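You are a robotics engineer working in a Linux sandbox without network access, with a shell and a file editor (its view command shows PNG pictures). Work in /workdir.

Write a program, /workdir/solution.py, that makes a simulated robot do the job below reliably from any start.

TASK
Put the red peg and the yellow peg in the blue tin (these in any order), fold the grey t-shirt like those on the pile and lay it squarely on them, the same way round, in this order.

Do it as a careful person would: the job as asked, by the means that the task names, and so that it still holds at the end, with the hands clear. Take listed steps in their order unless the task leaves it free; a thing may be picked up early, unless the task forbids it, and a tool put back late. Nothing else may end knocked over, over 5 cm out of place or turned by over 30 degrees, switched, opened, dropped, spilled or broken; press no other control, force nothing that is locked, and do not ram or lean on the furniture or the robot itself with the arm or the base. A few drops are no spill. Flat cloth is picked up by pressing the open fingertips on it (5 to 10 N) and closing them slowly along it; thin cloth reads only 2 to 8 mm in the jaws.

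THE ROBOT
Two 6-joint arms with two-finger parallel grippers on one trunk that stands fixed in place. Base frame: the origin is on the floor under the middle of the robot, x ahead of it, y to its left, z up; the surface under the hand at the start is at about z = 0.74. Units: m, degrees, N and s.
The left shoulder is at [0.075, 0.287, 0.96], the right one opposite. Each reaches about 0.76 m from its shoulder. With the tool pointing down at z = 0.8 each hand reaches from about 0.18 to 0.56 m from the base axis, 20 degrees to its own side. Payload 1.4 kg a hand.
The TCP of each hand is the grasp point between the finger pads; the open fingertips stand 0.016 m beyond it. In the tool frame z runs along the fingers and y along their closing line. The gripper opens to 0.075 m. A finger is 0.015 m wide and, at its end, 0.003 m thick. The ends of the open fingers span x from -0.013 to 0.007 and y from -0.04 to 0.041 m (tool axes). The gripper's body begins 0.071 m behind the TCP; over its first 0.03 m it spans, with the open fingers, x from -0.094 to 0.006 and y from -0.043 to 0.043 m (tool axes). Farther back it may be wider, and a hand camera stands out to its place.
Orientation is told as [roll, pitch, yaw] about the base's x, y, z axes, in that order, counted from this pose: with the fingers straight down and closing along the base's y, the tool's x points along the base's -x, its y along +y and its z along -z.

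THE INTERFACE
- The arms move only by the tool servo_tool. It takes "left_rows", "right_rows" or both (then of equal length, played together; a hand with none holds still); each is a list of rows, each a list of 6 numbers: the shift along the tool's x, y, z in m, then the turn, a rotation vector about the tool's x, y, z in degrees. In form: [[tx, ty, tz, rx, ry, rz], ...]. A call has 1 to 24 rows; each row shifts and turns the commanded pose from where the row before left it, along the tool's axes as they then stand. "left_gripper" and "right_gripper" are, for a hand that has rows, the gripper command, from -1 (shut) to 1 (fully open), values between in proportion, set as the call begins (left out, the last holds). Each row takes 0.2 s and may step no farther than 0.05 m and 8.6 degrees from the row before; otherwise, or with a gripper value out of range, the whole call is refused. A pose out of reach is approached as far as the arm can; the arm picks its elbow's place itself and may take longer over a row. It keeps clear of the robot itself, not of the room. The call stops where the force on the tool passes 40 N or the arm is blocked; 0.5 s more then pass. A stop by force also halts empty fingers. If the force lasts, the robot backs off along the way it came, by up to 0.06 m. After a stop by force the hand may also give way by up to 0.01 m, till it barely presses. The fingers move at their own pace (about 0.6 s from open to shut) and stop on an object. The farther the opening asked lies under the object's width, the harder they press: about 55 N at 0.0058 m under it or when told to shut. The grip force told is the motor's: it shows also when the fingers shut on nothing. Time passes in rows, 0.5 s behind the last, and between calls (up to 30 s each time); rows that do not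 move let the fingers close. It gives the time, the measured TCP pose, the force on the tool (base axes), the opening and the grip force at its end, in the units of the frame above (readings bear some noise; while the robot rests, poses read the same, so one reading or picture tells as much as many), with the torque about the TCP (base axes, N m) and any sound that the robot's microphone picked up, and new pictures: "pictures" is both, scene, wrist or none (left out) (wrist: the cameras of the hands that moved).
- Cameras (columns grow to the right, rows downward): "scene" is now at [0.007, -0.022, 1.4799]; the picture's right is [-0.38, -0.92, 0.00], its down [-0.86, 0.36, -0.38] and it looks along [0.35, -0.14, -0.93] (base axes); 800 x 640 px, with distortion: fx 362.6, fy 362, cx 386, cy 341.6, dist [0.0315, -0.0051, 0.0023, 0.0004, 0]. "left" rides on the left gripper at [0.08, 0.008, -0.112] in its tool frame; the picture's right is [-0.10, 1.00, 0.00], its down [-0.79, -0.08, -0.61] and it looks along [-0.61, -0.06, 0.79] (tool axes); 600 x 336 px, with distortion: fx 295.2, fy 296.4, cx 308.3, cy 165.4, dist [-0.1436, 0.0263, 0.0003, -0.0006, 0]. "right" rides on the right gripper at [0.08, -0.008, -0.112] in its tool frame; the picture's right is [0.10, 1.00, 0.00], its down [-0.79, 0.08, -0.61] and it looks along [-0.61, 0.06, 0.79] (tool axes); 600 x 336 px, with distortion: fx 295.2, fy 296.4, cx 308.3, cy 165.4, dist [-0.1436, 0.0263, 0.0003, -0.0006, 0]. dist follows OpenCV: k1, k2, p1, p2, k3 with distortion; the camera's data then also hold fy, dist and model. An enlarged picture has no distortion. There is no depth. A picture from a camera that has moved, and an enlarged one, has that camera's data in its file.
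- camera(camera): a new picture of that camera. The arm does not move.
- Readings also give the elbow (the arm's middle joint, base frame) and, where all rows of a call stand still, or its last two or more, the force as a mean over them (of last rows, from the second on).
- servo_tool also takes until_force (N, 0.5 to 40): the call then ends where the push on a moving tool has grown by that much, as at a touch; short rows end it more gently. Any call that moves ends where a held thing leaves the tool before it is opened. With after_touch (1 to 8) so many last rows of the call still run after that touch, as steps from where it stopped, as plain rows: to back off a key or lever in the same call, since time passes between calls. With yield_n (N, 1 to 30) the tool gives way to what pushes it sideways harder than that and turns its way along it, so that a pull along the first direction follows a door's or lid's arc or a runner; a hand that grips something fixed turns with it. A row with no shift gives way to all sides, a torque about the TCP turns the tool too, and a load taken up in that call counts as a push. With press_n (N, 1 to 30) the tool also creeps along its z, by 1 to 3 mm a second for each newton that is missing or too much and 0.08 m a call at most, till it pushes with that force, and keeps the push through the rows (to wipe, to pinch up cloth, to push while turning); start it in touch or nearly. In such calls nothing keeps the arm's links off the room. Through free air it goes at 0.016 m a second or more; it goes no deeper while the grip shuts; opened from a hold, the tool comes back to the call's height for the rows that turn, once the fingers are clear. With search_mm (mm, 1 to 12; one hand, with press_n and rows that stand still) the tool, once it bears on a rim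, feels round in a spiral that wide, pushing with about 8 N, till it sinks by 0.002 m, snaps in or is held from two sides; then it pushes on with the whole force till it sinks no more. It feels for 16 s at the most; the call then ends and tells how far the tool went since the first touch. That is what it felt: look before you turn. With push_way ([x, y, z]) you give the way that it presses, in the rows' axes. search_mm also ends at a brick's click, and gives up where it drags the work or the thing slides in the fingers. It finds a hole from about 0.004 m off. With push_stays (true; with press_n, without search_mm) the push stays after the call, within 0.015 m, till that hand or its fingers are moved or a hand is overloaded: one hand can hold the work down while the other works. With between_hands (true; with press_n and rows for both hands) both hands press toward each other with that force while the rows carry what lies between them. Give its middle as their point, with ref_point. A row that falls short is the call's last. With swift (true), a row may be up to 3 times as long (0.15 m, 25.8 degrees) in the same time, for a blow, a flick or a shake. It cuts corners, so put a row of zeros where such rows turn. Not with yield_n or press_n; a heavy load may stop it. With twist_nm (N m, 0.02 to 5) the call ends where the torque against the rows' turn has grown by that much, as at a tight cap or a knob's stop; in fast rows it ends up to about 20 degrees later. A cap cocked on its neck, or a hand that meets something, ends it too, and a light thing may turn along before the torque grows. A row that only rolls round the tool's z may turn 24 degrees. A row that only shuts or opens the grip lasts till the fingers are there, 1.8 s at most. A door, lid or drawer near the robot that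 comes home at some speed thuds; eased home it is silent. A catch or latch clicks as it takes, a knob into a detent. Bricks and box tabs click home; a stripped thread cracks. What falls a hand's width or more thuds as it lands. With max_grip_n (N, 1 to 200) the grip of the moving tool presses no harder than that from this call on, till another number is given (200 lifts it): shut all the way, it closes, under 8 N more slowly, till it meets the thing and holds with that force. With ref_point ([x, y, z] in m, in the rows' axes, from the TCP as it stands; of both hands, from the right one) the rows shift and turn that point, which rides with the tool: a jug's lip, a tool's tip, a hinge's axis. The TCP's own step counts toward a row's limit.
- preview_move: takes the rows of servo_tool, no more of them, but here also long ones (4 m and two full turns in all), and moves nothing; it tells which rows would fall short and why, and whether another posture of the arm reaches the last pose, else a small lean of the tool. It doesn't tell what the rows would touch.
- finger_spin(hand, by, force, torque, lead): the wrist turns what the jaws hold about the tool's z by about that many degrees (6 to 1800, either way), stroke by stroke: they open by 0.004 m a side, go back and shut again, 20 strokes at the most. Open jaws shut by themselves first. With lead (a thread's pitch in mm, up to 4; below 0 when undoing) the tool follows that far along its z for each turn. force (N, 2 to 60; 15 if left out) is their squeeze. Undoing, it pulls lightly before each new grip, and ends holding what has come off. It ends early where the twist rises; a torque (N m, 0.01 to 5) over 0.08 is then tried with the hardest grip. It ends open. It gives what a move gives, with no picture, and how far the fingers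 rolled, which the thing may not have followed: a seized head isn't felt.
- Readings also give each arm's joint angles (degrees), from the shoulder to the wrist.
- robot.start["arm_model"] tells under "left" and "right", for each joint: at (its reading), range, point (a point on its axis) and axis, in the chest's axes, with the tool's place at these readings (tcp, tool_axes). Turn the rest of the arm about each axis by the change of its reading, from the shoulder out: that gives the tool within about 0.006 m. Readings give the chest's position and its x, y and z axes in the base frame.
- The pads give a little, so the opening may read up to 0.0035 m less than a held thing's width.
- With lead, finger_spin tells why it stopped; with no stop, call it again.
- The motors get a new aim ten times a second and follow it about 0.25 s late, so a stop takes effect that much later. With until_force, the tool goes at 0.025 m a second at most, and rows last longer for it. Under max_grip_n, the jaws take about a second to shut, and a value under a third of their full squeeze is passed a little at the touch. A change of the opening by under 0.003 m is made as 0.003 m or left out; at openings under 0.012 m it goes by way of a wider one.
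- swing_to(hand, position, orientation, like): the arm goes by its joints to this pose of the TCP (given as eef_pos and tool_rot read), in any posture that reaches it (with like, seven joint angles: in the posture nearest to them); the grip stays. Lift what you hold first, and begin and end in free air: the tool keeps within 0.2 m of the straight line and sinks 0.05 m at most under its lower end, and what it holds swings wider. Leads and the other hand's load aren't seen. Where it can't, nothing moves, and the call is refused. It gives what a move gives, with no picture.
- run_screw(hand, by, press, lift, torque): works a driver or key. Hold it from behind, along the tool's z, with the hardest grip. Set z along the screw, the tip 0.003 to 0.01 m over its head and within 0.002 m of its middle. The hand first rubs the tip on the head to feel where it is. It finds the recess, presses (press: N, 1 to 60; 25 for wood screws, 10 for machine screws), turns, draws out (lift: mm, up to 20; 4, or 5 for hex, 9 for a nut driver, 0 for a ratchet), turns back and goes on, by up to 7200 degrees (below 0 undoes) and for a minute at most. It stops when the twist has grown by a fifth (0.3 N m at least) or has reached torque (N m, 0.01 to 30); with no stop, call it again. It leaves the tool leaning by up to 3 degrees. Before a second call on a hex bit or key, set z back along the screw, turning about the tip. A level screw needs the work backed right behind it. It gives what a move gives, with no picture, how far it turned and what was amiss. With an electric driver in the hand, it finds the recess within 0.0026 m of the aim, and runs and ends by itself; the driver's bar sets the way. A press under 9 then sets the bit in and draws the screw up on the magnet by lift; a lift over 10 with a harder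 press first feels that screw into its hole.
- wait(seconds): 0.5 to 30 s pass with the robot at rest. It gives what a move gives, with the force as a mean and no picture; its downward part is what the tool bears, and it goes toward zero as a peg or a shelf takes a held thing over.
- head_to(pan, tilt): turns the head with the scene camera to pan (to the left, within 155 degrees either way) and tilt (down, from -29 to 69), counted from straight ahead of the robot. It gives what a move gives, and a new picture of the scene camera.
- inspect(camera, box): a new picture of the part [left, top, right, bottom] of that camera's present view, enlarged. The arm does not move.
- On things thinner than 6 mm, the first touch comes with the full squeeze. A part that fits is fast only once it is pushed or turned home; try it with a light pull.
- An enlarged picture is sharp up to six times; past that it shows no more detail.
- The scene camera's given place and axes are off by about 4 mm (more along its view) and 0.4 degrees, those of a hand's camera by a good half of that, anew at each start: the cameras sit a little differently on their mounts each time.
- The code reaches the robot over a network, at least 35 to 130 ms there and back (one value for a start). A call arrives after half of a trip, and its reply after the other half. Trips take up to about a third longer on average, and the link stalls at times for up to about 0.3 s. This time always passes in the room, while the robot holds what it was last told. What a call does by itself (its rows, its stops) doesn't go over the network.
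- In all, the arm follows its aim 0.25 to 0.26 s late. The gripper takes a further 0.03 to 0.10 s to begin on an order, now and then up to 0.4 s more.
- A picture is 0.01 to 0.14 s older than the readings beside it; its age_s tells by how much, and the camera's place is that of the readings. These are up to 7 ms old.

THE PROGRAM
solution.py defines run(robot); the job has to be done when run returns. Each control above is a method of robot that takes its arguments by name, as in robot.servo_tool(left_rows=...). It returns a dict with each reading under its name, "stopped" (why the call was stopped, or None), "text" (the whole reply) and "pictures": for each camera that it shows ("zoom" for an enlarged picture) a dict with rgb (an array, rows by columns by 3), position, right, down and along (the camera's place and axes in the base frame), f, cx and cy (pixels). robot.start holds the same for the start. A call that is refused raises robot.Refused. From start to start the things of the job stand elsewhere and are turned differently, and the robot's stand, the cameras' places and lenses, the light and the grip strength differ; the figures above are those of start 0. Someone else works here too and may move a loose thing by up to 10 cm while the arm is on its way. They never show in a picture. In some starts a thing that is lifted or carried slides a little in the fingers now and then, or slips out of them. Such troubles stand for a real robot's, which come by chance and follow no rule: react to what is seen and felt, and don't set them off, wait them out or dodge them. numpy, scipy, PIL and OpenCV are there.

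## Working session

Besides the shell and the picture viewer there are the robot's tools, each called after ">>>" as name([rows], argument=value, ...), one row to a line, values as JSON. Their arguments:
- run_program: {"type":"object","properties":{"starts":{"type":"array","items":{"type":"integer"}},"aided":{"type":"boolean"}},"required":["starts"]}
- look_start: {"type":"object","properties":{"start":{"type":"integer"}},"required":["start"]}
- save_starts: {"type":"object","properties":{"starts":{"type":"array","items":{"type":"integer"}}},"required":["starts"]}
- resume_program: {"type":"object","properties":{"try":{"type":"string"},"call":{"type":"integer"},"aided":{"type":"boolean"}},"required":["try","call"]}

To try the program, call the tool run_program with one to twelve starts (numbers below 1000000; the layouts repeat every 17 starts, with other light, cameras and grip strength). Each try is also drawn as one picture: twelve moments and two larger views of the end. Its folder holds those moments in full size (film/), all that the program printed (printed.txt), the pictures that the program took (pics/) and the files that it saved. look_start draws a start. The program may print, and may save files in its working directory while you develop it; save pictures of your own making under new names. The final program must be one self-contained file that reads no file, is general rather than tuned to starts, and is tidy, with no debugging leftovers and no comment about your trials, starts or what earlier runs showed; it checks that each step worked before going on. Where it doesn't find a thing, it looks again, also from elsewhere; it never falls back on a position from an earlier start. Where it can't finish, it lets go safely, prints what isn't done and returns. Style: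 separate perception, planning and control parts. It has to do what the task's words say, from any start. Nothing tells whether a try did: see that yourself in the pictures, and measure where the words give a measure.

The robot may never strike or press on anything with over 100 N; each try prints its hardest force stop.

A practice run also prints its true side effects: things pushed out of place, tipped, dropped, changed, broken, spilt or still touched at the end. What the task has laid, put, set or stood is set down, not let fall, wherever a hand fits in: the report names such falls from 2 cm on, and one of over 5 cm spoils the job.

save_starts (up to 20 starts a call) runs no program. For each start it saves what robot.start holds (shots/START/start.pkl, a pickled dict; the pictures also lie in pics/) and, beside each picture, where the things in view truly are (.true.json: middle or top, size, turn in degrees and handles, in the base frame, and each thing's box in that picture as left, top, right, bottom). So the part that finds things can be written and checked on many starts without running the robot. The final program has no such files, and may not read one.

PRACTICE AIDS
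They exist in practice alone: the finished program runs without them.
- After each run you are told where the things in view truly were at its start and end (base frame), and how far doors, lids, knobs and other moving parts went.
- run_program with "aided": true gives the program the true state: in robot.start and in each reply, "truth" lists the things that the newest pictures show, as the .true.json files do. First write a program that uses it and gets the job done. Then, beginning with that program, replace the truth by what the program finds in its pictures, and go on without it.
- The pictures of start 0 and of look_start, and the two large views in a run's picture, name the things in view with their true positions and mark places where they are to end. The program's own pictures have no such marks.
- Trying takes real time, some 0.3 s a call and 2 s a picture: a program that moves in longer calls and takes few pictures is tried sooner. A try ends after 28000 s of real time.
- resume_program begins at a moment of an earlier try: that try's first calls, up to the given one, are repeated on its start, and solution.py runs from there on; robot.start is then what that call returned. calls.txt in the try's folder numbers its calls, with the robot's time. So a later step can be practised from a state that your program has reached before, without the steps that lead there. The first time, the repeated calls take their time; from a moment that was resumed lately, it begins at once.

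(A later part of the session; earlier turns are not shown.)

```bash
cd /workdir && cat src/5_job.py
```

```text
# ======================================================================================
# The job
# ======================================================================================

class Job:
    """The steps of the job. Each has a test, which looks, and an action, which is done till the test is met."""

    PEG_HAND = "left"

    def __init__(self, robot):
        self.arms, self.eyes, self.refusal = Arms(robot), Eyes(robot), robot.Refused
        self.tin = None             # the inside of the tin
        self.shirt = None           # the frame at the shirt's hem, while its sides are folded
        self.folds = {}             # how wide each side that is folded in is, at hem and shoulder
        self.bundle = None          # the shirt's rectangle after that, with u towards the collar
        self.outline = None         # and its outline
        self.pile = None
        self.pile_outline = None

    def survey(self, name, finder, place=None, radius=0.35):
        self.arms.park()
        return self.eyes.find(name, finder, place, radius)

    # ------------------------------------------------------------------------ pegs

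    def locate_tin(self):
        rough = self.tin or self.survey("blue tin", find_tin)
        self.tin = self.survey("blue tin", find_tin, rough.origin, 0.22)

    def peg_is_stowed(self, colour):
        self.locate_tin()
        return peg_is_in_tin(self.eyes.close_up(self.tin.origin, 0.15), colour, self.tin)

    def stow_peg(self, colour, lane):
        self.set_peg_down(colour, self.pick_peg(colour), lane)

    def locate_peg(self, colour):
        """The peg and the height at which it lies: with an end on the tin's rim, or on the table."""
        ground = TIN_RIM - 0.012
        peg = self.eyes.glance(lambda picture: find_peg(picture, colour, ground), self.tin.origin, 0.15)
        if peg is not None and signed_distance(self.tin.polygon, peg.origin)[0] < 0.005:
            return peg, ground
        between = (self.tin.origin + [0.2, 0.1]) / 2
        return self.survey(colour + " peg", lambda picture: find_peg(picture, colour), between), TABLE

    def pick_peg(self, colour):
        hand, arms = self.PEG_HAND, self.arms
        peg, ground = self.locate_peg(colour)
        grasp = plan_peg_grasp(hand, peg, ground, self.tin)
        for _ in range(3):
            arms.travel({hand: grasp.raised(0.045)}, height=ground + 0.07, grips={hand: 0.04})
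            peg = find_peg(arms.look(hand), colour, ground)
            if peg is None:
                raise Setback("it is not under the hand")
            aimed, grasp = grasp, plan_peg_grasp(hand, peg, ground, self.tin, grasp.angles[0])
            if distance(grasp.tip, aimed.tip) < 0.025 and np.linalg.norm(aimed.turn_to(grasp)) < 25:
                break
        arms.go({hand: grasp.raised(0.02)}, rest=1)
        if ground == TABLE:
            arms.touch_down(hand, grasp, 3)
            if arms.pose(hand).tip[2] > TABLE + 0.02:
                raise Setback("a finger came down on something")
            arms.error[hand][2] += TABLE - arms.pose(hand).tip[2]
            grasp = arms.pose(hand).raised(0.004)
        arms.go({hand: grasp})
        arms.stay([hand], grips={hand: 0})
        if arms.opening(hand) < 0.005:
            raise Setback("the fingers missed it")
        return HeldPeg.taken(peg, ground, arms.pose(hand))

    def set_peg_down(self, colour, held, lane):
        hand, arms = self.PEG_HAND, self.arms
        tin = self.tin
        for _ in range(3):
            lookout = plan_tin_lookout(hand, tin, plan_peg_release(hand, tin, held, lane)[0])
            arms.travel({hand: lookout}, height=lookout.tip[2], step=0.03)
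            picture, read = arms.look(hand), arms.reading(hand)
            if arms.opening(hand) < 0.005:
                raise Setback("it slipped out of the fingers")
            slid = peg_in_hand(picture, colour, read.tcp + read.axes @ held.middle, held.axes @ read.axes.T)
            PEGPEEK(self, 'taken', held, tin, lookout, False)
            held = held.slid(slid)
            seen = tin_from_hand(picture, read.tip, tin)
            if seen is None:
                raise Setback("the tin is not ahead of the hand")
            tin, moved = seen, distance(seen.origin, tin.origin) > 0.035
            if not moved:
                break
        arms.error[hand][:2] = 0
        release, above = plan_peg_release(hand, tin, held, lane)
        arms.go({hand: above}, step=0.015)
        arms.settle({hand: above}, at_rest=True)
        PEGPEEK(self, 'above', held, tin, release)
        arms.go({hand: release}, step=0.012)
        arms.settle({hand: release}, at_rest=True)
        PEGPEEK(self, 'release', held, tin, release)
        arms.stay([hand], grips={hand: arms.opening(hand) + 0.012})
        arms.follow({hand: [above.shifted(-0.012 * above.axes[:, 2]), lookout.raised(0.04)]}, step=0.015)

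    # ------------------------------------------------------------------------ folding

    def set_hand_right(self, hand, pose, opening, outline, radius):
        """Find the hand's error by where its camera shows the outline from over the pose; return the picture too."""
        arms = self.arms
        for height in (0.04, 0.08):
            arms.travel({hand: plan_lookout(hand, pose, height)}, grips={hand: opening})
            picture = arms.look(hand)
            error = hand_error(picture, arms.reading(hand).tip, outline, radius)
            if error is not None:
                arms.correct(hand, error)
                return error, picture
        raise Setback("the shirt is not where it was seen")

    def pinch_edge(self, hand, pose, opening, outline, radius, thickness):
        """Pinch till all layers are held, following the edge where it has been pushed in."""
        arms, inward = self.arms, inward_way(pose, outline.contour)
        error, picture = self.set_hand_right(hand, pose, opening, outline, radius)
        for lean, share in ((1.5, 1), (3.5, 0.7), (-1, 0)):
            if picture is None:
                arms.go({hand: plan_lookout(hand, pose)}, grips={hand: opening})
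                picture = arms.look(hand)
            depth = depth_on_cloth(picture, arms.reading(hand).tip, error, pose.tip, inward)
            if depth is not None and depth < 0.005:
                pose = pose.shifted(at_height((0.01 - depth) * inward, 0))
            arms.pinch(hand, leant(pose, inward, lean), opening)
            if arms.holds(hand) and arms.opening(hand) > share * thickness:
                return
            pose, picture = pose.shifted(at_height((-0.003 if arms.holds(hand) else 0.003) * inward, 0)), None
            arms.let_go({hand: STRAIGHT_UP}, opening=0.013)
        raise Setback(f"the {hand} hand got no hold of the shirt")

    def take_hold(self, pinches, opening, outline, radius, thickness=0.0014):
        for hand, pose in pinches.items():
            self.pinch_edge(hand, pose, opening, outline, radius, thickness)

    def carry_together(self, paths, outward, came_by=None, step=0.02, falls_over=False):
        """Carry cloth with both hands. If one loses it, the other lays it out flat again; but on the
        latter half of a way on which it falls over by itself, the other goes on alone."""
        arms = self.arms
        try:
            arms.carry(paths, step)
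        except Slip:
            for hand in filter(arms.holds, SIDE):
                arms.let_go({OTHER[hand]: STRAIGHT_UP})
                reached = nearest_on(paths[hand], arms.pose(hand))
                if falls_over and reached >= len(paths[hand]) // 2:
                    return arms.carry({hand: paths[hand][reached:]}, step)
                way = came_by[hand] + paths[hand] if came_by else [arms.pose(hand)]
                arms.carry({hand: plan_laying_back(hand, way, arms.pose(hand), outward)})
            raise

    def draw_in(self, hands, inward, excess_in, place, radius):
        """Draw a laid flap over till its fold is in line; excess_in tells from a picture how far it isn't."""
        for _ in range(2):
            excess = self.eyes.glance(excess_in, place, radius)
            if excess is None or max(excess) < 0.004 or not all(map(self.arms.holds, hands)):
                return
            with suppress(Slip):
                self.arms.carry(plan_drawing_in(self.arms.poses(), inward, dict(zip(hands, excess))))

    def has_sides_in(self, count):
        middle = self.shirt and self.shirt.to_base([SHIRT_LENGTH / 2, 0])
        self.outline = self.survey("shirt", find_shirt, middle, 0.42)
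        return folds_made(self.outline) >= count

    def fold_side(self, side, outline, place, widths):
        """Drag the shirt to place by a side, and fold that in till it is that wide at hem and shoulder."""
        arms, outward = self.arms, SIDE[side] * place.axes[1]
        middle = place.to_base([SHIRT_LENGTH / 2, 0])
        pinches = plan_side_pinches(self.shirt, side)
        self.take_hold(pinches, SIDE_OPENING, outline, 0.4)
        spots, drag = pinched_spots(self.shirt, side, pinches), plan_side_drag(self.shirt, place, side, pinches)
        self.shirt = place
        self.carry_together(drag, outward)
        seen = self.eyes.glance(lambda picture: find_lifted_shirt(picture, place, side, self.folds), middle, 0.38)
        if seen is not None:
            self.shirt, spots = seen, dragged_spots(seen, side, spots, arms.poses())
        over = plan_side_fold(self.shirt, side, spots, widths)
        self.carry_together(over, outward, {hand: path[-1:] for hand, path in drag.items()}, falls_over=True)

        def excess_in(picture):
            held = find_held_fold(picture, self.shirt, side, {**self.folds, side: widths})
            return None if held is None else held - widths

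        self.draw_in(SIDE_HOLDS[side], -outward, excess_in, middle, 0.38)
        arms.let_go({side: at_height(-0.03 * outward, 0.003), OTHER[side]: at_height(-0.015 * outward, 0.006)})

    def fold_left_side(self):
        self.shirt, outline = self.survey("flat shirt", find_flat_shirt, self.outline.middle, 0.4)
        self.fold_side("left", outline, plan_work_place(self.shirt, self.tin), np.full(2, HALF_WIDTH))

    def fold_right_side(self):
        self.shirt, outline, self.folds["left"] = self.survey(
            "half-folded shirt", lambda picture: find_half_folded_shirt(picture, self.shirt), self.outline.middle, 0.38)
        self.fold_side("right", outline, plan_straightening(self.shirt), plan_right_widths(self.folds["left"]))

    def locate_pile(self):
        def finder(picture):
            return find_pile(picture, self.outline.middle)

        rough = self.pile or self.survey("pile", finder)[0]
        self.pile, self.pile_outline = self.survey("pile", finder, rough.origin, 0.28)

    def locate_shirt(self, place, radius, z):
        self.outline = self.survey("shirt", lambda picture: find_shirt(picture, z, self.pile_outline), place, radius)

    def has_shoulders_over(self):
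        if self.pile is None:
            self.locate_pile()
        self.locate_shirt(self.outline.middle, 0.36, TABLE + 2 * LAYER)
        done = folds_made(self.outline) == 3
        self.bundle = fit_box(self.outline, 180, FOLDED_SIZE) if done else fit_box(self.outline, 0, STRIP_SIZE)
        return done

    def fold_shoulders_over(self):
        """Fold the shoulders onto the hem; while they are out of reach, slide the strip nearer instead."""
        stroke = plan_pull_nearer(self.bundle, self.outline)
        if stroke is not None:
            return self.arms.push_along(stroke, FULL_OPENING, force=6, step=0.009)
        fold = ShoulderFold(self.bundle, self.outline)
        self.take_hold(fold.pinches, SHOULDER_OPENING, self.outline, 0.25)
        lift, expected, away = fold.lift(), fold.hem_when_lifted(), fold.lane.axes[0]
        self.carry_together(lift, away, {hand: [pose] for hand, pose in fold.pinches.items()}, 0.025)
        hem = self.eyes.glance(lambda picture: find_hem(picture, expected), expected.to_base([0.05, 0]), 0.2) or expected
        NOTE("lifted", hem=hem, hands=self.arms.poses())
        self.carry_together(fold.over(hem), away, lift, 0.025, falls_over=True)

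        def excess_in(picture):
            ends = find_far_fold(picture, hem)
            return None if ends is None else ends - fold.LENGTH

        self.draw_in(SIDE, -hem.axes[0], excess_in, hem.to_base([fold.LENGTH / 2, 0]), 0.25)
        self.arms.let_go({hand: at_height(-0.04 * hem.axes[0], 0.003) for hand in SIDE})

    # ------------------------------------------------------------------------ onto the pile

    def locate_bundle(self):
        self.locate_shirt(self.bundle.origin, 0.28, TABLE + 3 * LAYER)
        self.bundle = fit_box(self.outline, self.bundle.yaw, FOLDED_SIZE)

    def lies_like_pile(self):
        self.locate_bundle()
        return abs(wrap(self.pile.yaw - self.bundle.yaw)) < 15

    def turn_round(self):
        """Turn the bundle on the table by up to a good quarter turn, with both hands pressed on it."""
        bundle = self.bundle
        turn = wrap(self.pile.yaw - bundle.yaw)
        goal = Box(np.array([0.43, -0.06]), bundle.yaw + turn / np.ceil(abs(turn) / 110), bundle.size)
        self.bundle = Box(goal.origin, (bundle.yaw + goal.yaw) / 2, bundle.size)    # should the stroke be cut short
        self.arms.push_along(plan_turning_stroke(bundle, goal), 0.04)
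        self.bundle = goal

    def lies_beside_pile(self):
        self.locate_bundle()
        if distance(self.bundle.origin, self.pile.origin) > 0.4:
            self.locate_pile()
        return distance(self.bundle.origin, plan_place_beside(self.pile).origin) < 0.03

    def slide_beside_pile(self):
        bundle, self.bundle = self.bundle, plan_place_beside(self.pile)
        self.arms.push_along(plan_slide("right", bundle, self.bundle), 0.04, force=7, step=0.009)

    def lies_on_pile(self):
        return self.survey("pile", lambda picture: find_overhang(picture, self.pile), self.pile.to_base([0.1, 0.1]), 0.42) < 0.025

    def draw_onto_pile(self):
        self.locate_bundle()
        if self.outline.area < 0.035:
            raise Setback("the shirt no longer lies beside the pile")
        drawing = DrawingOn(self.bundle, self.outline, self.pile)
        hand, arms = drawing.HAND, self.arms
        self.take_hold({hand: drawing.pinch}, CORNER_OPENING, self.outline, 0.2, thickness=0.003)
        arms.carry({hand: drawing.lift() + drawing.steer(*drawing.STATIONS[0])}, step=0.015)
        for station in drawing.STATIONS[1:]:
            expected = drawing.trailing_corner
            corner = self.eyes.glance(lambda picture: find_trailing_corner(picture, expected, drawing.pull), expected, 0.25)
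            NOTE("trail", expected=expected, corner=corner, yaw=drawing.held.yaw - self.pile.yaw, held=drawing.held.origin, hand=arms.pose(hand).tip)
            if corner is not None:
                drawing.observe(corner)
            NOTE("seen", yaw=drawing.held.yaw - self.pile.yaw)
            arms.carry({hand: drawing.steer(*station)}, step=0.015)
        arms.carry({hand: drawing.lay_down()}, step=0.015)
        NOTE("end", yaw=drawing.trailed([drawing.end]) - self.pile.yaw)
        arms.let_go({hand: at_height(0.017 * drawing.pull, 0.008)}, opening=0.028)

    # ------------------------------------------------------------------------ all of it

    def make_safe(self):
        """Set down what the hands hold, let go of it and park."""
        arms = self.arms
        for hand in SIDE:
            with suppress(Setback, self.refusal):
                pose = arms.pose(hand)
                if arms.holds(hand) and arms.opening(hand) < 0.024:
                    arms.go({hand: pose.raised(min(0, TABLE + 0.02 - pose.tip[2]))}, until_force=15)
            with suppress(Setback, self.refusal):
                if arms.opening(hand) < 0.03 or pose.tip[2] < TRAVEL_HEIGHT:
                    arms.let_go({hand: STRAIGHT_UP}, opening=min(arms.opening(hand) + 0.016, FULL_OPENING))
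        with suppress(Setback, self.refusal):
            arms.park()

    def attempt(self, name, is_done, action):
        """Do a step till its test is met, beginning it afresh after a setback; tell whether it got done."""
        for tries_left in range(6, -1, -1):
            try:
                if is_done():
                    return True
                if tries_left:
                    action()
            except (Setback, self.refusal) as setback:
                print(f"While trying to {name}: {setback}.")
                self.make_safe()
        return False

    def steps(self):
        return (("put the red peg in the tin", lambda: self.peg_is_stowed("red"), lambda: self.stow_peg("red", 1)),
                ("put the yellow peg in the tin", lambda: self.peg_is_stowed("yellow"), lambda: self.stow_peg("yellow", -1)),
                ("fold the shirt's left side in", lambda: self.has_sides_in(1), self.fold_left_side),
                ("fold its right side in", lambda: self.has_sides_in(2), self.fold_right_side),
                ("fold its shoulders over", self.has_shoulders_over, self.fold_shoulders_over),
                ("turn it round", self.lies_like_pile, self.turn_round),
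                ("bring it beside the pile", self.lies_beside_pile, self.slide_beside_pile),
                ("lay it squarely on the pile", self.lies_on_pile, self.draw_onto_pile))


def run(robot):
    job = Job(robot)
    steps = job.steps()
    for index, step in enumerate(steps):
        if not job.attempt(*step):
            print(f"Not done: {'; '.join(name for name, _, _ in steps[index:])}.")
            return
```

```bash
cd /workdir && cat src/2_see.py
```

```text
# ======================================================================================
# Perception
# ======================================================================================

def disc(radius):
    size = 2 * max(1, int(round(radius))) + 1
    return cv2.getStructuringElement(cv2.MORPH_ELLIPSE, (size, size))


def opened(mask, radius):
    return cv2.morphologyEx(mask.astype(np.uint8), cv2.MORPH_OPEN, disc(radius)) > 0


def closed(mask, radius):
    return cv2.morphologyEx(mask.astype(np.uint8), cv2.MORPH_CLOSE, disc(radius)) > 0


def grown(mask, radius):
    return cv2.dilate(mask.astype(np.uint8), disc(radius)) > 0


def contours(mask, least=30):
    """The outer contours of a mask's patches of at least so many pixels, largest first."""
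    found, _ = cv2.findContours(mask.astype(np.uint8), cv2.RETR_EXTERNAL, cv2.CHAIN_APPROX_NONE)
    found = sorted(found, key=cv2.contourArea, reverse=True)
    return [contour[:, 0] for contour in found if cv2.contourArea(contour) >= least]


def enclosing_box(points):
    """The smallest rectangle round points, with its u along the longer side."""
    centre, size, angle = cv2.minAreaRect(np.float32(points * 1000))
    yaw = angle if size[0] >= size[1] else angle + 90
    return Box(np.array(centre) / 1000, wrap(yaw, 180), np.sort(size)[::-1] / 1000)


class Picture:
    """A camera's picture, with its geometry and with the colours that tell the things apart.

    Colours are ratios between channels and are counted from the green table's, so they hold
    in shadow and under a colour cast.
    """

    def __init__(self, data):
        self.position = np.array(data["position"], float)
        self.axes = np.array([data["right"], data["down"], data["along"]], float)
        self.focal = np.array([data["f"], data.get("fy", data["f"])], float)
        self.centre = np.array([data["cx"], data["cy"]], float)
        self.lens = np.array(data.get("dist", np.zeros(5)), float)
        smooth = cv2.GaussianBlur(np.float32(data["rgb"]), (0, 0), 1.0)
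        red, green, blue = np.moveaxis(np.log(smooth + 6), -1, 0)
        self.shape, self.brightness = red.shape, red
        greenness = green - (red + blue) / 2
        sample = (greenness > 0.15) & (greenness < 0.35) & (red < green)
        if not sample.any():
            sample = np.ones(self.shape, bool)
        greenness, reddish, yellowish = (channel - np.median(channel[sample])
                                         for channel in (greenness, red - green, green - blue))
        self.table = opened((greenness > -0.11) & (reddish < 0.25), 1)
        self.masks = {"red": (reddish > 0.55) & (reddish - 1.3 * yellowish > 0.55),
                      "yellow": (yellowish > 0.3) & (reddish > 0.12) & (greenness > 0.02),
                      "orange": (reddish > 0.33) & (yellowish > 0.03),
                      "blue": (reddish + yellowish < -0.33) & (reddish < 0.03)}

    def project(self, points):
        local = (np.asarray(points, float) - self.position) @ self.axes.T
        x, y = np.moveaxis(local[..., :2] / np.maximum(local[..., 2:], 1e-3), -1, 0)
        k1, k2, p1, p2, k3 = self.lens
        r2 = np.minimum(x * x + y * y, 3)
        gain = 1 + r2 * (k1 + r2 * (k2 + r2 * k3))
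        bent = [x * gain + 2 * p1 * x * y + p2 * (r2 + 2 * x * x),
                y * gain + 2 * p2 * x * y + p1 * (r2 + 2 * y * y)]
        return np.stack(bent, axis=-1) * self.focal + self.centre

    def rays(self, pixels):
        flat = (np.reshape(pixels, (-1, 1, 2)) - self.centre) / self.focal
        return at_height(cv2.undistortPoints(flat, np.eye(3), self.lens)[:, 0], 1) @ self.axes

    def on_level(self, pixels, z):
        """Where the pixels' rays meet the level z."""
        rays = self.rays(pixels)
        reach = (z - self.position[2]) / np.minimum(rays[:, 2:], -0.02)
        return self.position[:2] + rays[:, :2] * reach

    def pixels_per_metre(self, point):
        return self.focal[0] / max((point - self.position) @ self.axes[2], 0.05)

    def sample(self, image, points):
        """An image's values at the pixels of points; zero outside the picture."""
        rows_columns = self.project(points)[:, ::-1].T
        return ndimage.map_coordinates(np.float32(image), rows_columns, order=1)

    def filled(self, pixels):
        mask = np.zeros(self.shape, np.uint8)
        cv2.fillPoly(mask, [np.int32(pixels)], 1)
        return mask > 0

    def table_top(self):
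        """The part of the picture that the table spans, with what lies on it."""
        patches = contours(opened(self.table, 3), least=0.01 * self.table.size)
        if not patches:
            return np.zeros(self.shape, bool)
        return self.filled(cv2.convexHull(np.vstack(patches)))

    def without_border(self, mask, width=4):
        inner = np.zeros(self.shape, bool)
        inner[width:-width, width:-width] = True
        return mask & inner


# ---------------------------------------------------------------------------- pegs and tin

def find_peg(picture, colour, ground=TABLE):
    """The peg of that colour, taken to lie at that height."""
    mask = opened(closed(picture.masks[colour] & picture.table_top(), 4), 1)
    boxes = [enclosing_box(picture.on_level(contour, ground + PEG_SIZE[2] / 2)) for contour in contours(mask)]
    pegs = [box for box in boxes if 0.055 < box.size[0] < 0.125 and 0.008 < box.size[1] < 0.05]
    return min(pegs, key=lambda box: abs(box.size[0] - PEG_SIZE[0]), default=None)


def tin_shell(tin):
    """Points round the tin's foot and rim."""
    half = TIN_INSIDE / 2 + TIN_WALL
    corner = half - [(0, 0.008), (0.0024, 0.0024), (0.008, 0)]
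    ring = tin.to_base(np.vstack([corner * signs for signs in ((1, 1), (1, -1), (-1, 1), (-1, -1))]))
    return np.vstack([at_height(ring, TABLE), at_height(ring, TIN_RIM)])


def silhouette(picture, points):
    pixels = picture.project(points)
    return pixels[cv2.convexHull(np.float32(pixels), returnPoints=False)[:, 0]]


def convex_part(pixels):
    """Those of a patch's border pixels that lie on its convex hull."""
    hull = np.float64(cv2.convexHull(pixels)[:, 0])
    return pixels[signed_distance(hull, pixels) > -2]


def find_tin(picture):
    """The inside of the blue tin, from a picture of the scene camera."""
    best, best_share = None, 0.55
    for contour in contours(closed(opened(picture.masks["blue"], 1), 2), least=150):
        rough = enclosing_box(picture.on_level(contour, (TABLE + TIN_RIM) / 2))
        if not 0.08 < rough.size[1] <= rough.size[0] < 0.19:
            continue
        unit = picture.pixels_per_metre(at_height(rough.origin, TABLE))
        patch = picture.filled(contour)
        if picture.table[grown(patch, 0.015 * unit) & ~grown(patch, 0.005 * unit)].mean() < 0.4:
            continue
        edge = convex_part(contour)
        edge = edge[::max(1, len(edge) // 100)]

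        def misfit(place):
            shell = silhouette(picture, tin_shell(Frame(place[:2], place[2])))
            return signed_distance(shell, edge) / unit + 0.002      # its colour fades before its edge

        for yaw in (-65, -20, 25, 70):
            place = robust_fit(misfit, [*rough.origin, yaw], [0.02, 0.02, 30], (0.006, 0.002))
            share = np.mean(np.exp(-(misfit(place) / 0.004) ** 2))
            if share > best_share:
                best, best_share = Box(place[:2], wrap(place[2], 180), TIN_INSIDE), share
    return best


def peg_is_in_tin(picture, colour, tin):
    """Whether the peg shows within the tin's rim, and nowhere across it."""
    rim = picture.project(at_height(tin.polygon, TIN_RIM))
    unit = picture.pixels_per_metre(at_height(tin.origin, TIN_RIM))
    pixels = np.argwhere(opened(picture.masks[colour], 1))[:, ::-1]
    if not len(pixels):
        return False
    gaps = signed_distance(rim, pixels) / unit
    inside, across = np.sum(gaps < 0), np.sum((gaps > 0.004) & (gaps < 0.04))
    return inside / unit ** 2 > 1e-4 and across < 0.03 * inside


# ---------------------------------------------------------------------------- cloth

@dataclass(frozen=True)
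class Outline:
    """A patch of cloth: all of its contour, and the points of it that border on bare table."""
    contour: np.ndarray
    edge: np.ndarray
    z: float

    @property
    def area(self):
        return cv2.contourArea(np.float32(self.contour))

    @property
    def middle(self):
        moments = cv2.moments(np.float32(self.contour))
        return np.array([moments["m10"], moments["m01"]]) / moments["m00"]

    def extreme(self, way):
        """The point that lies farthest that way."""
        reach = self.contour @ way
        return self.contour[reach > reach.max() - 0.002].mean(axis=0)


def cloth_mask(picture, unit):
    """What is light and without colour on the table."""
    weight = np.float32(picture.table)
    blur = (int(0.3 * unit) | 1,) * 2
    table_brightness = cv2.blur(picture.brightness * weight, blur) / (cv2.blur(weight, blur) + 1e-6)
    dark = opened(~picture.table & (picture.brightness < table_brightness), 0.012 * unit)
    coloured = grown(opened(np.any(list(picture.masks.values()), axis=0), 0.002 * unit), 2)
    plate = Box(np.array([PLATE_FRONT - 0.08, 0]), 0, np.array([0.16, 2 * PLATE_HALF_WIDTH]))
    own = picture.filled(picture.project(at_height(along_sides(plate.polygon, 0.05), PLATE_TOP)))
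    return picture.table_top() & ~picture.table & ~grown(dark, 2) & ~coloured & ~own


def cloth_outlines(picture, z, without=None, pieces=False):
    """The garments on the table, largest first; with pieces, also such parts of them as are in view."""
    unit = picture.pixels_per_metre(np.array([0.45, -0.2, TABLE]))
    cloth = cloth_mask(picture, unit)
    if without is not None:
        cloth &= ~grown(picture.filled(picture.project(at_height(without.contour, without.z))), 0.002 * unit)
    inner = picture.without_border(np.ones(picture.shape, bool))
    bordering = inner & grown(picture.table, 2) & ~grown(~picture.table_top(), 0.004 * unit)
    outlines = []
    for contour in contours(opened(cloth, 0.004 * unit), least=(0.001 if pieces else 0.012) * unit ** 2):
        columns, rows = contour[::max(1, int(0.003 * unit))].T
        on_table = bordering[rows, columns]
        if on_table.mean() > (0.05 if pieces else 0.4) and (pieces or inner[rows, columns].all()):
            points = picture.on_level(np.c_[columns, rows], z)
            outlines.append(Outline(points, points[on_table], z))
    return sorted(outlines, key=lambda outline: -outline.area)


def cloth_edges(picture, z):
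    """The points where cloth borders on bare table, also where the arms cut it up in the picture."""
    return np.vstack([np.zeros((0, 2))] + [outline.edge for outline in cloth_outlines(picture, z, pieces=True)])


def find_shirt(picture, z=TABLE + LAYER, pile=None):
    """The outline of the shirt, however far it is folded; pile is the pile's outline, once known."""
    return next(iter(cloth_outlines(picture, z, pile)), None)


def folds_made(outline):
    """How many of its three folds the shirt has had."""
    if enclosing_box(outline.contour).size[0] < 0.7 * SHIRT_LENGTH:
        return 3
    return int(np.argmin(np.abs(outline.area - np.array([0.195, 0.145, 0.099]))))


def share_on(polygon, points):
    """The share of points that lie on the polygon's outline."""
    return np.mean(np.abs(signed_distance(polygon, points)) < 0.007)


EDGE_SCALES = (0.03, 0.01, 0.003)


def find_flat_shirt(picture):
    """The frame at the middle of the flat shirt's hem, and the shirt's outline."""
    polygon, outline = shirt_polygon({}), find_shirt(picture)
    if outline is None:
        return None
    place = robust_fit(lambda p: signed_distance(polygon, Frame(p[:2], p[2]).to_own(outline.edge)),
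                       [*(outline.middle - [SHIRT_LENGTH / 2, 0]), 0], [0.1, 0.1, 30], EDGE_SCALES)
    shirt = Frame(place[:2], place[2])
    if share_on(polygon, shirt.to_own(outline.edge)) < 0.4:
        return None
    whole = shirt.to_base(along_sides(polygon))     # the arms' plate may hide the hem
    hidden = whole[np.linalg.norm(whole[:, None] - outline.edge, axis=-1).min(axis=1) > 0.012]
    return shirt, Outline(outline.contour, np.vstack([outline.edge, hidden]), outline.z)


def find_half_folded_shirt(picture, expected):
    """The shirt's frame, its outline, and the v of its left fold at hem and shoulder."""
    outline = find_shirt(picture)
    if outline is None:
        return None
    place = robust_fit(
        lambda p: signed_distance(shirt_polygon({"left": p[3:]}), Frame(p[:2], p[2]).to_own(outline.edge)),
        [*expected.origin, expected.yaw, HALF_WIDTH, HALF_WIDTH], [0.05, 0.05, 15, 0.02, 0.02], EDGE_SCALES)
    shirt, left_fold = Frame(place[:2], place[2]), place[3:]
    if share_on(shirt_polygon({"left": left_fold}), shirt.to_own(outline.edge)) < 0.4:
        return None
    return shirt, outline, left_fold


def find_lifted_shirt(picture, expected, side, folds):
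    """The shirt's frame while the hands hold up that side of it."""
    polygon, points = shirt_polygon(folds), cloth_edges(picture, TABLE + LAYER)
    own = expected.to_own(points)
    points = points[(SIDE[side] * own[:, 1] < 0.09) & (np.abs(signed_distance(polygon, own)) < 0.06)]
    if len(points) < 60:
        return None
    place = robust_fit(lambda p: signed_distance(polygon, Frame(p[:2], p[2]).to_own(points)),
                       [*expected.origin, expected.yaw], [0.03, 0.03, 6], EDGE_SCALES)
    shirt = Frame(place[:2], place[2])
    return shirt if share_on(polygon, shirt.to_own(points)) > 0.5 else None


def find_held_fold(picture, expected, side, folds):
    """How wide that side is at hem and shoulder, while the hands still hold it."""
    points = cloth_edges(picture, TABLE + 2 * LAYER)
    points = points[np.abs(signed_distance(shirt_polygon(folds), expected.to_own(points))) < 0.04]
    if len(points) < 60:
        return None

    def misfit(p):
        return signed_distance(shirt_polygon({**folds, side: p[3:]}), Frame(p[:2], p[2]).to_own(points))

    place = robust_fit(misfit, [*expected.origin, expected.yaw, *folds[side]], [0.005, 0.005, 1, 0.02, 0.02], EDGE_SCALES[1:])
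    return place[3:] if np.mean(np.abs(misfit(place)) < 0.007) > 0.5 else None


def fit_box(outline, yaw, size):
    """The rectangle along an outline; of its ways round, the one most like that yaw and size."""
    rough = enclosing_box(outline.contour)
    ways = ((wrap(rough.yaw - yaw, 180), rough.size), (wrap(rough.yaw + 90 - yaw, 180), rough.size[::-1]))
    turn, _ = min(ways, key=lambda way: (way[0] / 30) ** 2 + (distance(way[1], size) / 0.025) ** 2)
    place = robust_fit(lambda p: signed_distance(Box(p[:2], p[2], p[3:]).polygon, outline.edge),
                       [*outline.middle, yaw + turn, *size], [0.05, 0.05, 20, 0.03, 0.03], (0.03, 0.012, 0.005))
    return Box(place[:2], place[2], place[3:])


def find_pile(picture, shirt_at):
    """The rectangle and the outline of the pile, which is apart from the shirt being folded."""
    piles = []
    for outline in cloth_outlines(picture, PILE_TOP - 0.008):
        if signed_distance(outline.contour, shirt_at)[0] < 0:
            continue
        box = fit_box(outline, 0, FOLDED_SIZE)
        if np.abs(box.size - FOLDED_SIZE).max() < 0.045 and share_on(box.polygon, outline.edge) > 0.4:
            middle = box.to_base([(FOLDED_SIZE[0] - box.size[0]) / 3, 0])   # its collar end slopes away
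            piles.append((Box(middle, box.yaw, FOLDED_SIZE), outline))
    return min(piles, key=lambda pile: distance(pile[0].origin, shirt_at), default=None)


def find_trailing_corner(picture, expected, pull):
    """The corner of a bundle that is being drawn along pull; the hand may hide the rest."""
    points = cloth_edges(picture, TABLE + 2 * LAYER)
    points = points[np.linalg.norm(points - expected, axis=1) < 0.12]
    if len(points) < 20:
        return None
    corner = Outline(points, points, TABLE).extreme(-pull)
    return corner if distance(corner, expected) < 0.08 else None


def find_overhang(picture, pile):
    """How far the garments on and beside the pile reach beyond its edges."""
    outlines = [outline for outline in cloth_outlines(picture, PILE_TOP) if distance(outline.middle, pile.origin) < 0.45]
    if not any(distance(outline.middle, pile.origin) < 0.2 for outline in outlines):
        return None
    stack = np.vstack([at_height(pile.polygon, z) for z in (TABLE + 0.01, PILE_TOP + 0.03)])
    allowed = picture.on_level(silhouette(picture, stack), PILE_TOP)
    return float(np.percentile(signed_distance(allowed, np.vstack([outline.edge for outline in outlines])), 98))


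def find_hem(picture, expected):
    """The frame at the middle of a strip's near end; the hands may hide the rest of the strip."""
    points = cloth_edges(picture, TABLE + 2 * LAYER)
    points = points[(np.abs(expected.to_own(points) - [0.03, 0]) < [0.13, 0.16]).all(axis=1)]
    if len(points) < 40:
        return None

    def misfit(place):
        end = np.array([(0, 0.5), (0, -0.5), (1, -0.5), (1, 0.5)]) * [1, place[3]]
        return signed_distance(end, Frame(place[:2], place[2]).to_own(points))

    nearest = expected.to_base([np.percentile(expected.to_own(points)[:, 0], 15), 0])
    place = robust_fit(misfit, [*nearest, expected.yaw, 0.2], [0.03, 0.03, 6, 0.03], (0.02, 0.006))
    return Frame(place[:2], place[2]) if np.mean(np.abs(misfit(place)) < 0.01) > 0.5 else None


def find_far_fold(picture, hem):
    """How far from the hem the fold lies on the left and on the right; the hands may hide the rest."""
    points = hem.to_own(cloth_edges(picture, TABLE + 3 * LAYER))
    u, v = points[(np.abs(points - [FOLDED_SIZE[0], 0]) < [0.05, 0.085]).all(axis=1)].T
    if len(u) < 25:
        return None
    return robust_fit(lambda ends: np.interp(-v, [-0.09, 0.09], ends) - u, [np.median(u)] * 2, [0.03] * 2, EDGE_SCALES)


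# ---------------------------------------------------------------------------- from a hand

# Where a hand's own fingers show in its camera, as shares of the picture's width and height.
FINGERS_IN_VIEW = np.array([(0.41, 0.33), (0.625, 0.33), (0.83, 0.74), (0.83, 1), (0.2, 1), (0.2, 0.74)])
SHUT_FINGERS_IN_VIEW = np.array([(0.47, 0.35), (0.565, 0.35), (0.71, 0.76), (0.72, 1), (0.31, 1), (0.32, 0.76)])


def seen_from(error, tip, points):
    """Points as the readings place them for a hand that is off by error (shift, then turn)."""
    turn = Rotation.from_rotvec(error[3:], degrees=True).as_matrix()
    return (points - tip - error[:3]) @ turn + tip


def bare_table(picture):
    """Where a hand's camera shows the table, with its flecks and stains."""
    return closed(picture.table | picture.masks["orange"], 2)


def in_view(picture):
    """Where a hand's camera is not hindered by its open fingers."""
    return picture.without_border(~picture.filled(FINGERS_IN_VIEW * picture.shape[::-1]), 12)


def hand_error(picture, tip, outline, radius):
    """How a hand is truly shifted and turned from its reading, by where its camera shows an outline."""
    near = np.linalg.norm(outline.edge - tip[:2], axis=1) < radius
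    points = at_height(outline.edge[near], outline.z)
    table = np.uint8(bare_table(picture))
    gaps = cv2.distanceTransform(table, cv2.DIST_L2, 5) - cv2.distanceTransform(1 - table, cv2.DIST_L2, 5)
    gaps = cv2.GaussianBlur(np.float64(gaps), (0, 0), 1.5)
    points = points[picture.sample(in_view(picture), points) > 0.5]
    if len(points) < 8:
        return None

    def misfit(error):
        pixels = picture.project(seen_from(error, tip, points))
        return ndimage.map_coordinates(gaps, pixels[:, ::-1].T, order=1, mode="nearest")

    error = robust_fit(misfit, np.zeros(6), [0.008] * 3 + [3.5] * 3, (50, 20, 10, 5, 2.5))
    trusted = np.mean(np.abs(misfit(error)) < 4) > 0.6 and np.abs(error[:3]).max() < 0.045
    return error if trusted else None


def depth_on_cloth(picture, tip, error, spot, inward):
    """How far inside the cloth's edge a spot lies, by the camera of a hand that is off by error."""
    table, steps, depths = bare_table(picture), np.arange(-0.03, 0.065, 0.001), []
    for aside in (-0.005, 0, 0.005):
        line = Frame(spot[:2], heading(inward)).to_base(np.c_[steps, np.full(len(steps), aside)])
        bare = picture.sample(table, seen_from(error, tip, at_height(line, TABLE + LAYER))) > 0.5
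        edges = [steps[i] for i in range(len(steps) - 15) if bare[i] and not bare[i + 1:i + 16].any()]
        if edges:
            depths.append(-min(edges, key=abs))
    return float(np.median(depths)) if depths else None


def tin_from_hand(picture, tip, expected):
    """The tin, placed as the readings of the hand whose camera shows it would place it."""
    blue = closed(opened(picture.masks["blue"], 1), 2)
    hidden = (grown(picture.masks["red"] | picture.masks["yellow"], 3)
              | picture.filled(SHUT_FINGERS_IN_VIEW * picture.shape[::-1]))
    parts = contours(blue & picture.table_top(), least=150)
    if not parts:
        return None
    edge = convex_part(np.vstack(parts))
    rough = picture.on_level((edge.min(axis=0) + edge.max(axis=0)) / 2, (TABLE + TIN_RIM) / 2)[0]
    edge = edge[picture.without_border(~hidden)[edge[:, 1], edge[:, 0]]]
    if len(edge) < 40:
        return None
    edge = edge[::max(1, len(edge) // 150)]

    def misfit(place):
        shell = seen_from(np.r_[0, 0, place[3:], 0], tip, tin_shell(Frame(place[:2], place[2])))
        return signed_distance(silhouette(picture, shell), edge) + 1.5     # the pixels lie inside its edge

    best, best_share = None, 0.5
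    for guess in (expected.origin, rough):
        place = robust_fit(misfit, [*guess, expected.yaw, 0, 0, 0],
                           [0.03, 0.03, 10, 0.006, 3, 3], (20, 6, 2))
        share = np.mean(np.abs(misfit(place)) < 2.5)
        if share > best_share:
            best, best_share = Box(place[:2], place[2], TIN_INSIDE), share + 0.1
    return best


def peg_in_hand(picture, colour, middle, axes):
    """How far the held peg has slid from where it is thought to be, by its end nearer the camera.

    The fingers hide and shade the other end. The axes are the peg's: along, across and up.
    """
    parts = contours(closed(opened(picture.masks[colour], 1), 3), least=100)
    if not parts:
        return 0.0
    rays, underside = picture.rays(np.vstack(parts)), middle - PEG_SIZE[2] / 2 * axes[2]
    points = picture.position + rays * ((underside - picture.position) @ axes[2] / (rays @ axes[2]))[:, None]
    along, across, _ = axes @ (points - underside).T
    along = along[(np.abs(across) < 0.02) & (np.abs(along) < PEG_SIZE[0])]
    return float(np.percentile(along, 1) + PEG_SIZE[0] / 2) if len(along) > 20 else 0.0


class Eyes:
    """Takes the scene camera's pictures, and looks again when a thing is not found."""

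    HEAD_POSES = ((-20, 62), (0, 55), (-40, 55))

    def __init__(self, robot):
        self.robot = robot
        self.head = None
        self.overview = None

    def whole(self, head=HEAD_POSES[0]):
        if head == self.head:
            reply = self.robot.camera(camera="scene")
        else:
            reply = self.robot.head_to(pan=head[0], tilt=head[1])
        self.head, self.overview = head, Picture(reply["pictures"]["scene"])
        return self.overview

    def close_up(self, place, radius):
        if self.head != self.HEAD_POSES[0]:
            self.whole()
        ring = at_height([place[:2] + radius * direction(a) for a in range(0, 360, 30)], TABLE)
        pixels = self.overview.project(ring)
        limit = np.array(self.overview.shape[::-1])
        low = np.clip(pixels.min(axis=0), 0, limit - 60)
        high = np.clip(pixels.max(axis=0), low + 60, limit)
        reply = self.robot.inspect(camera="scene", box=[int(x) for x in (*low, *high)])
        return Picture(reply["pictures"]["zoom"])

    def glance(self, finder, place, radius):
        """What finder makes of a single picture, taken while the hands hold something."""
        return finder(self.close_up(place, radius))

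    def pictures(self, place, radius):
        if place is not None:
            yield self.close_up(place, radius)
        for head in self.HEAD_POSES:
            yield self.whole(head)

    def find(self, name, finder, place=None, radius=0.35):
        """What finder makes of the first picture that shows the thing."""
        for picture in self.pictures(place, radius):
            found = finder(picture)
            if found is not None:
                return found
        raise Setback(f"the {name} was not found")
```

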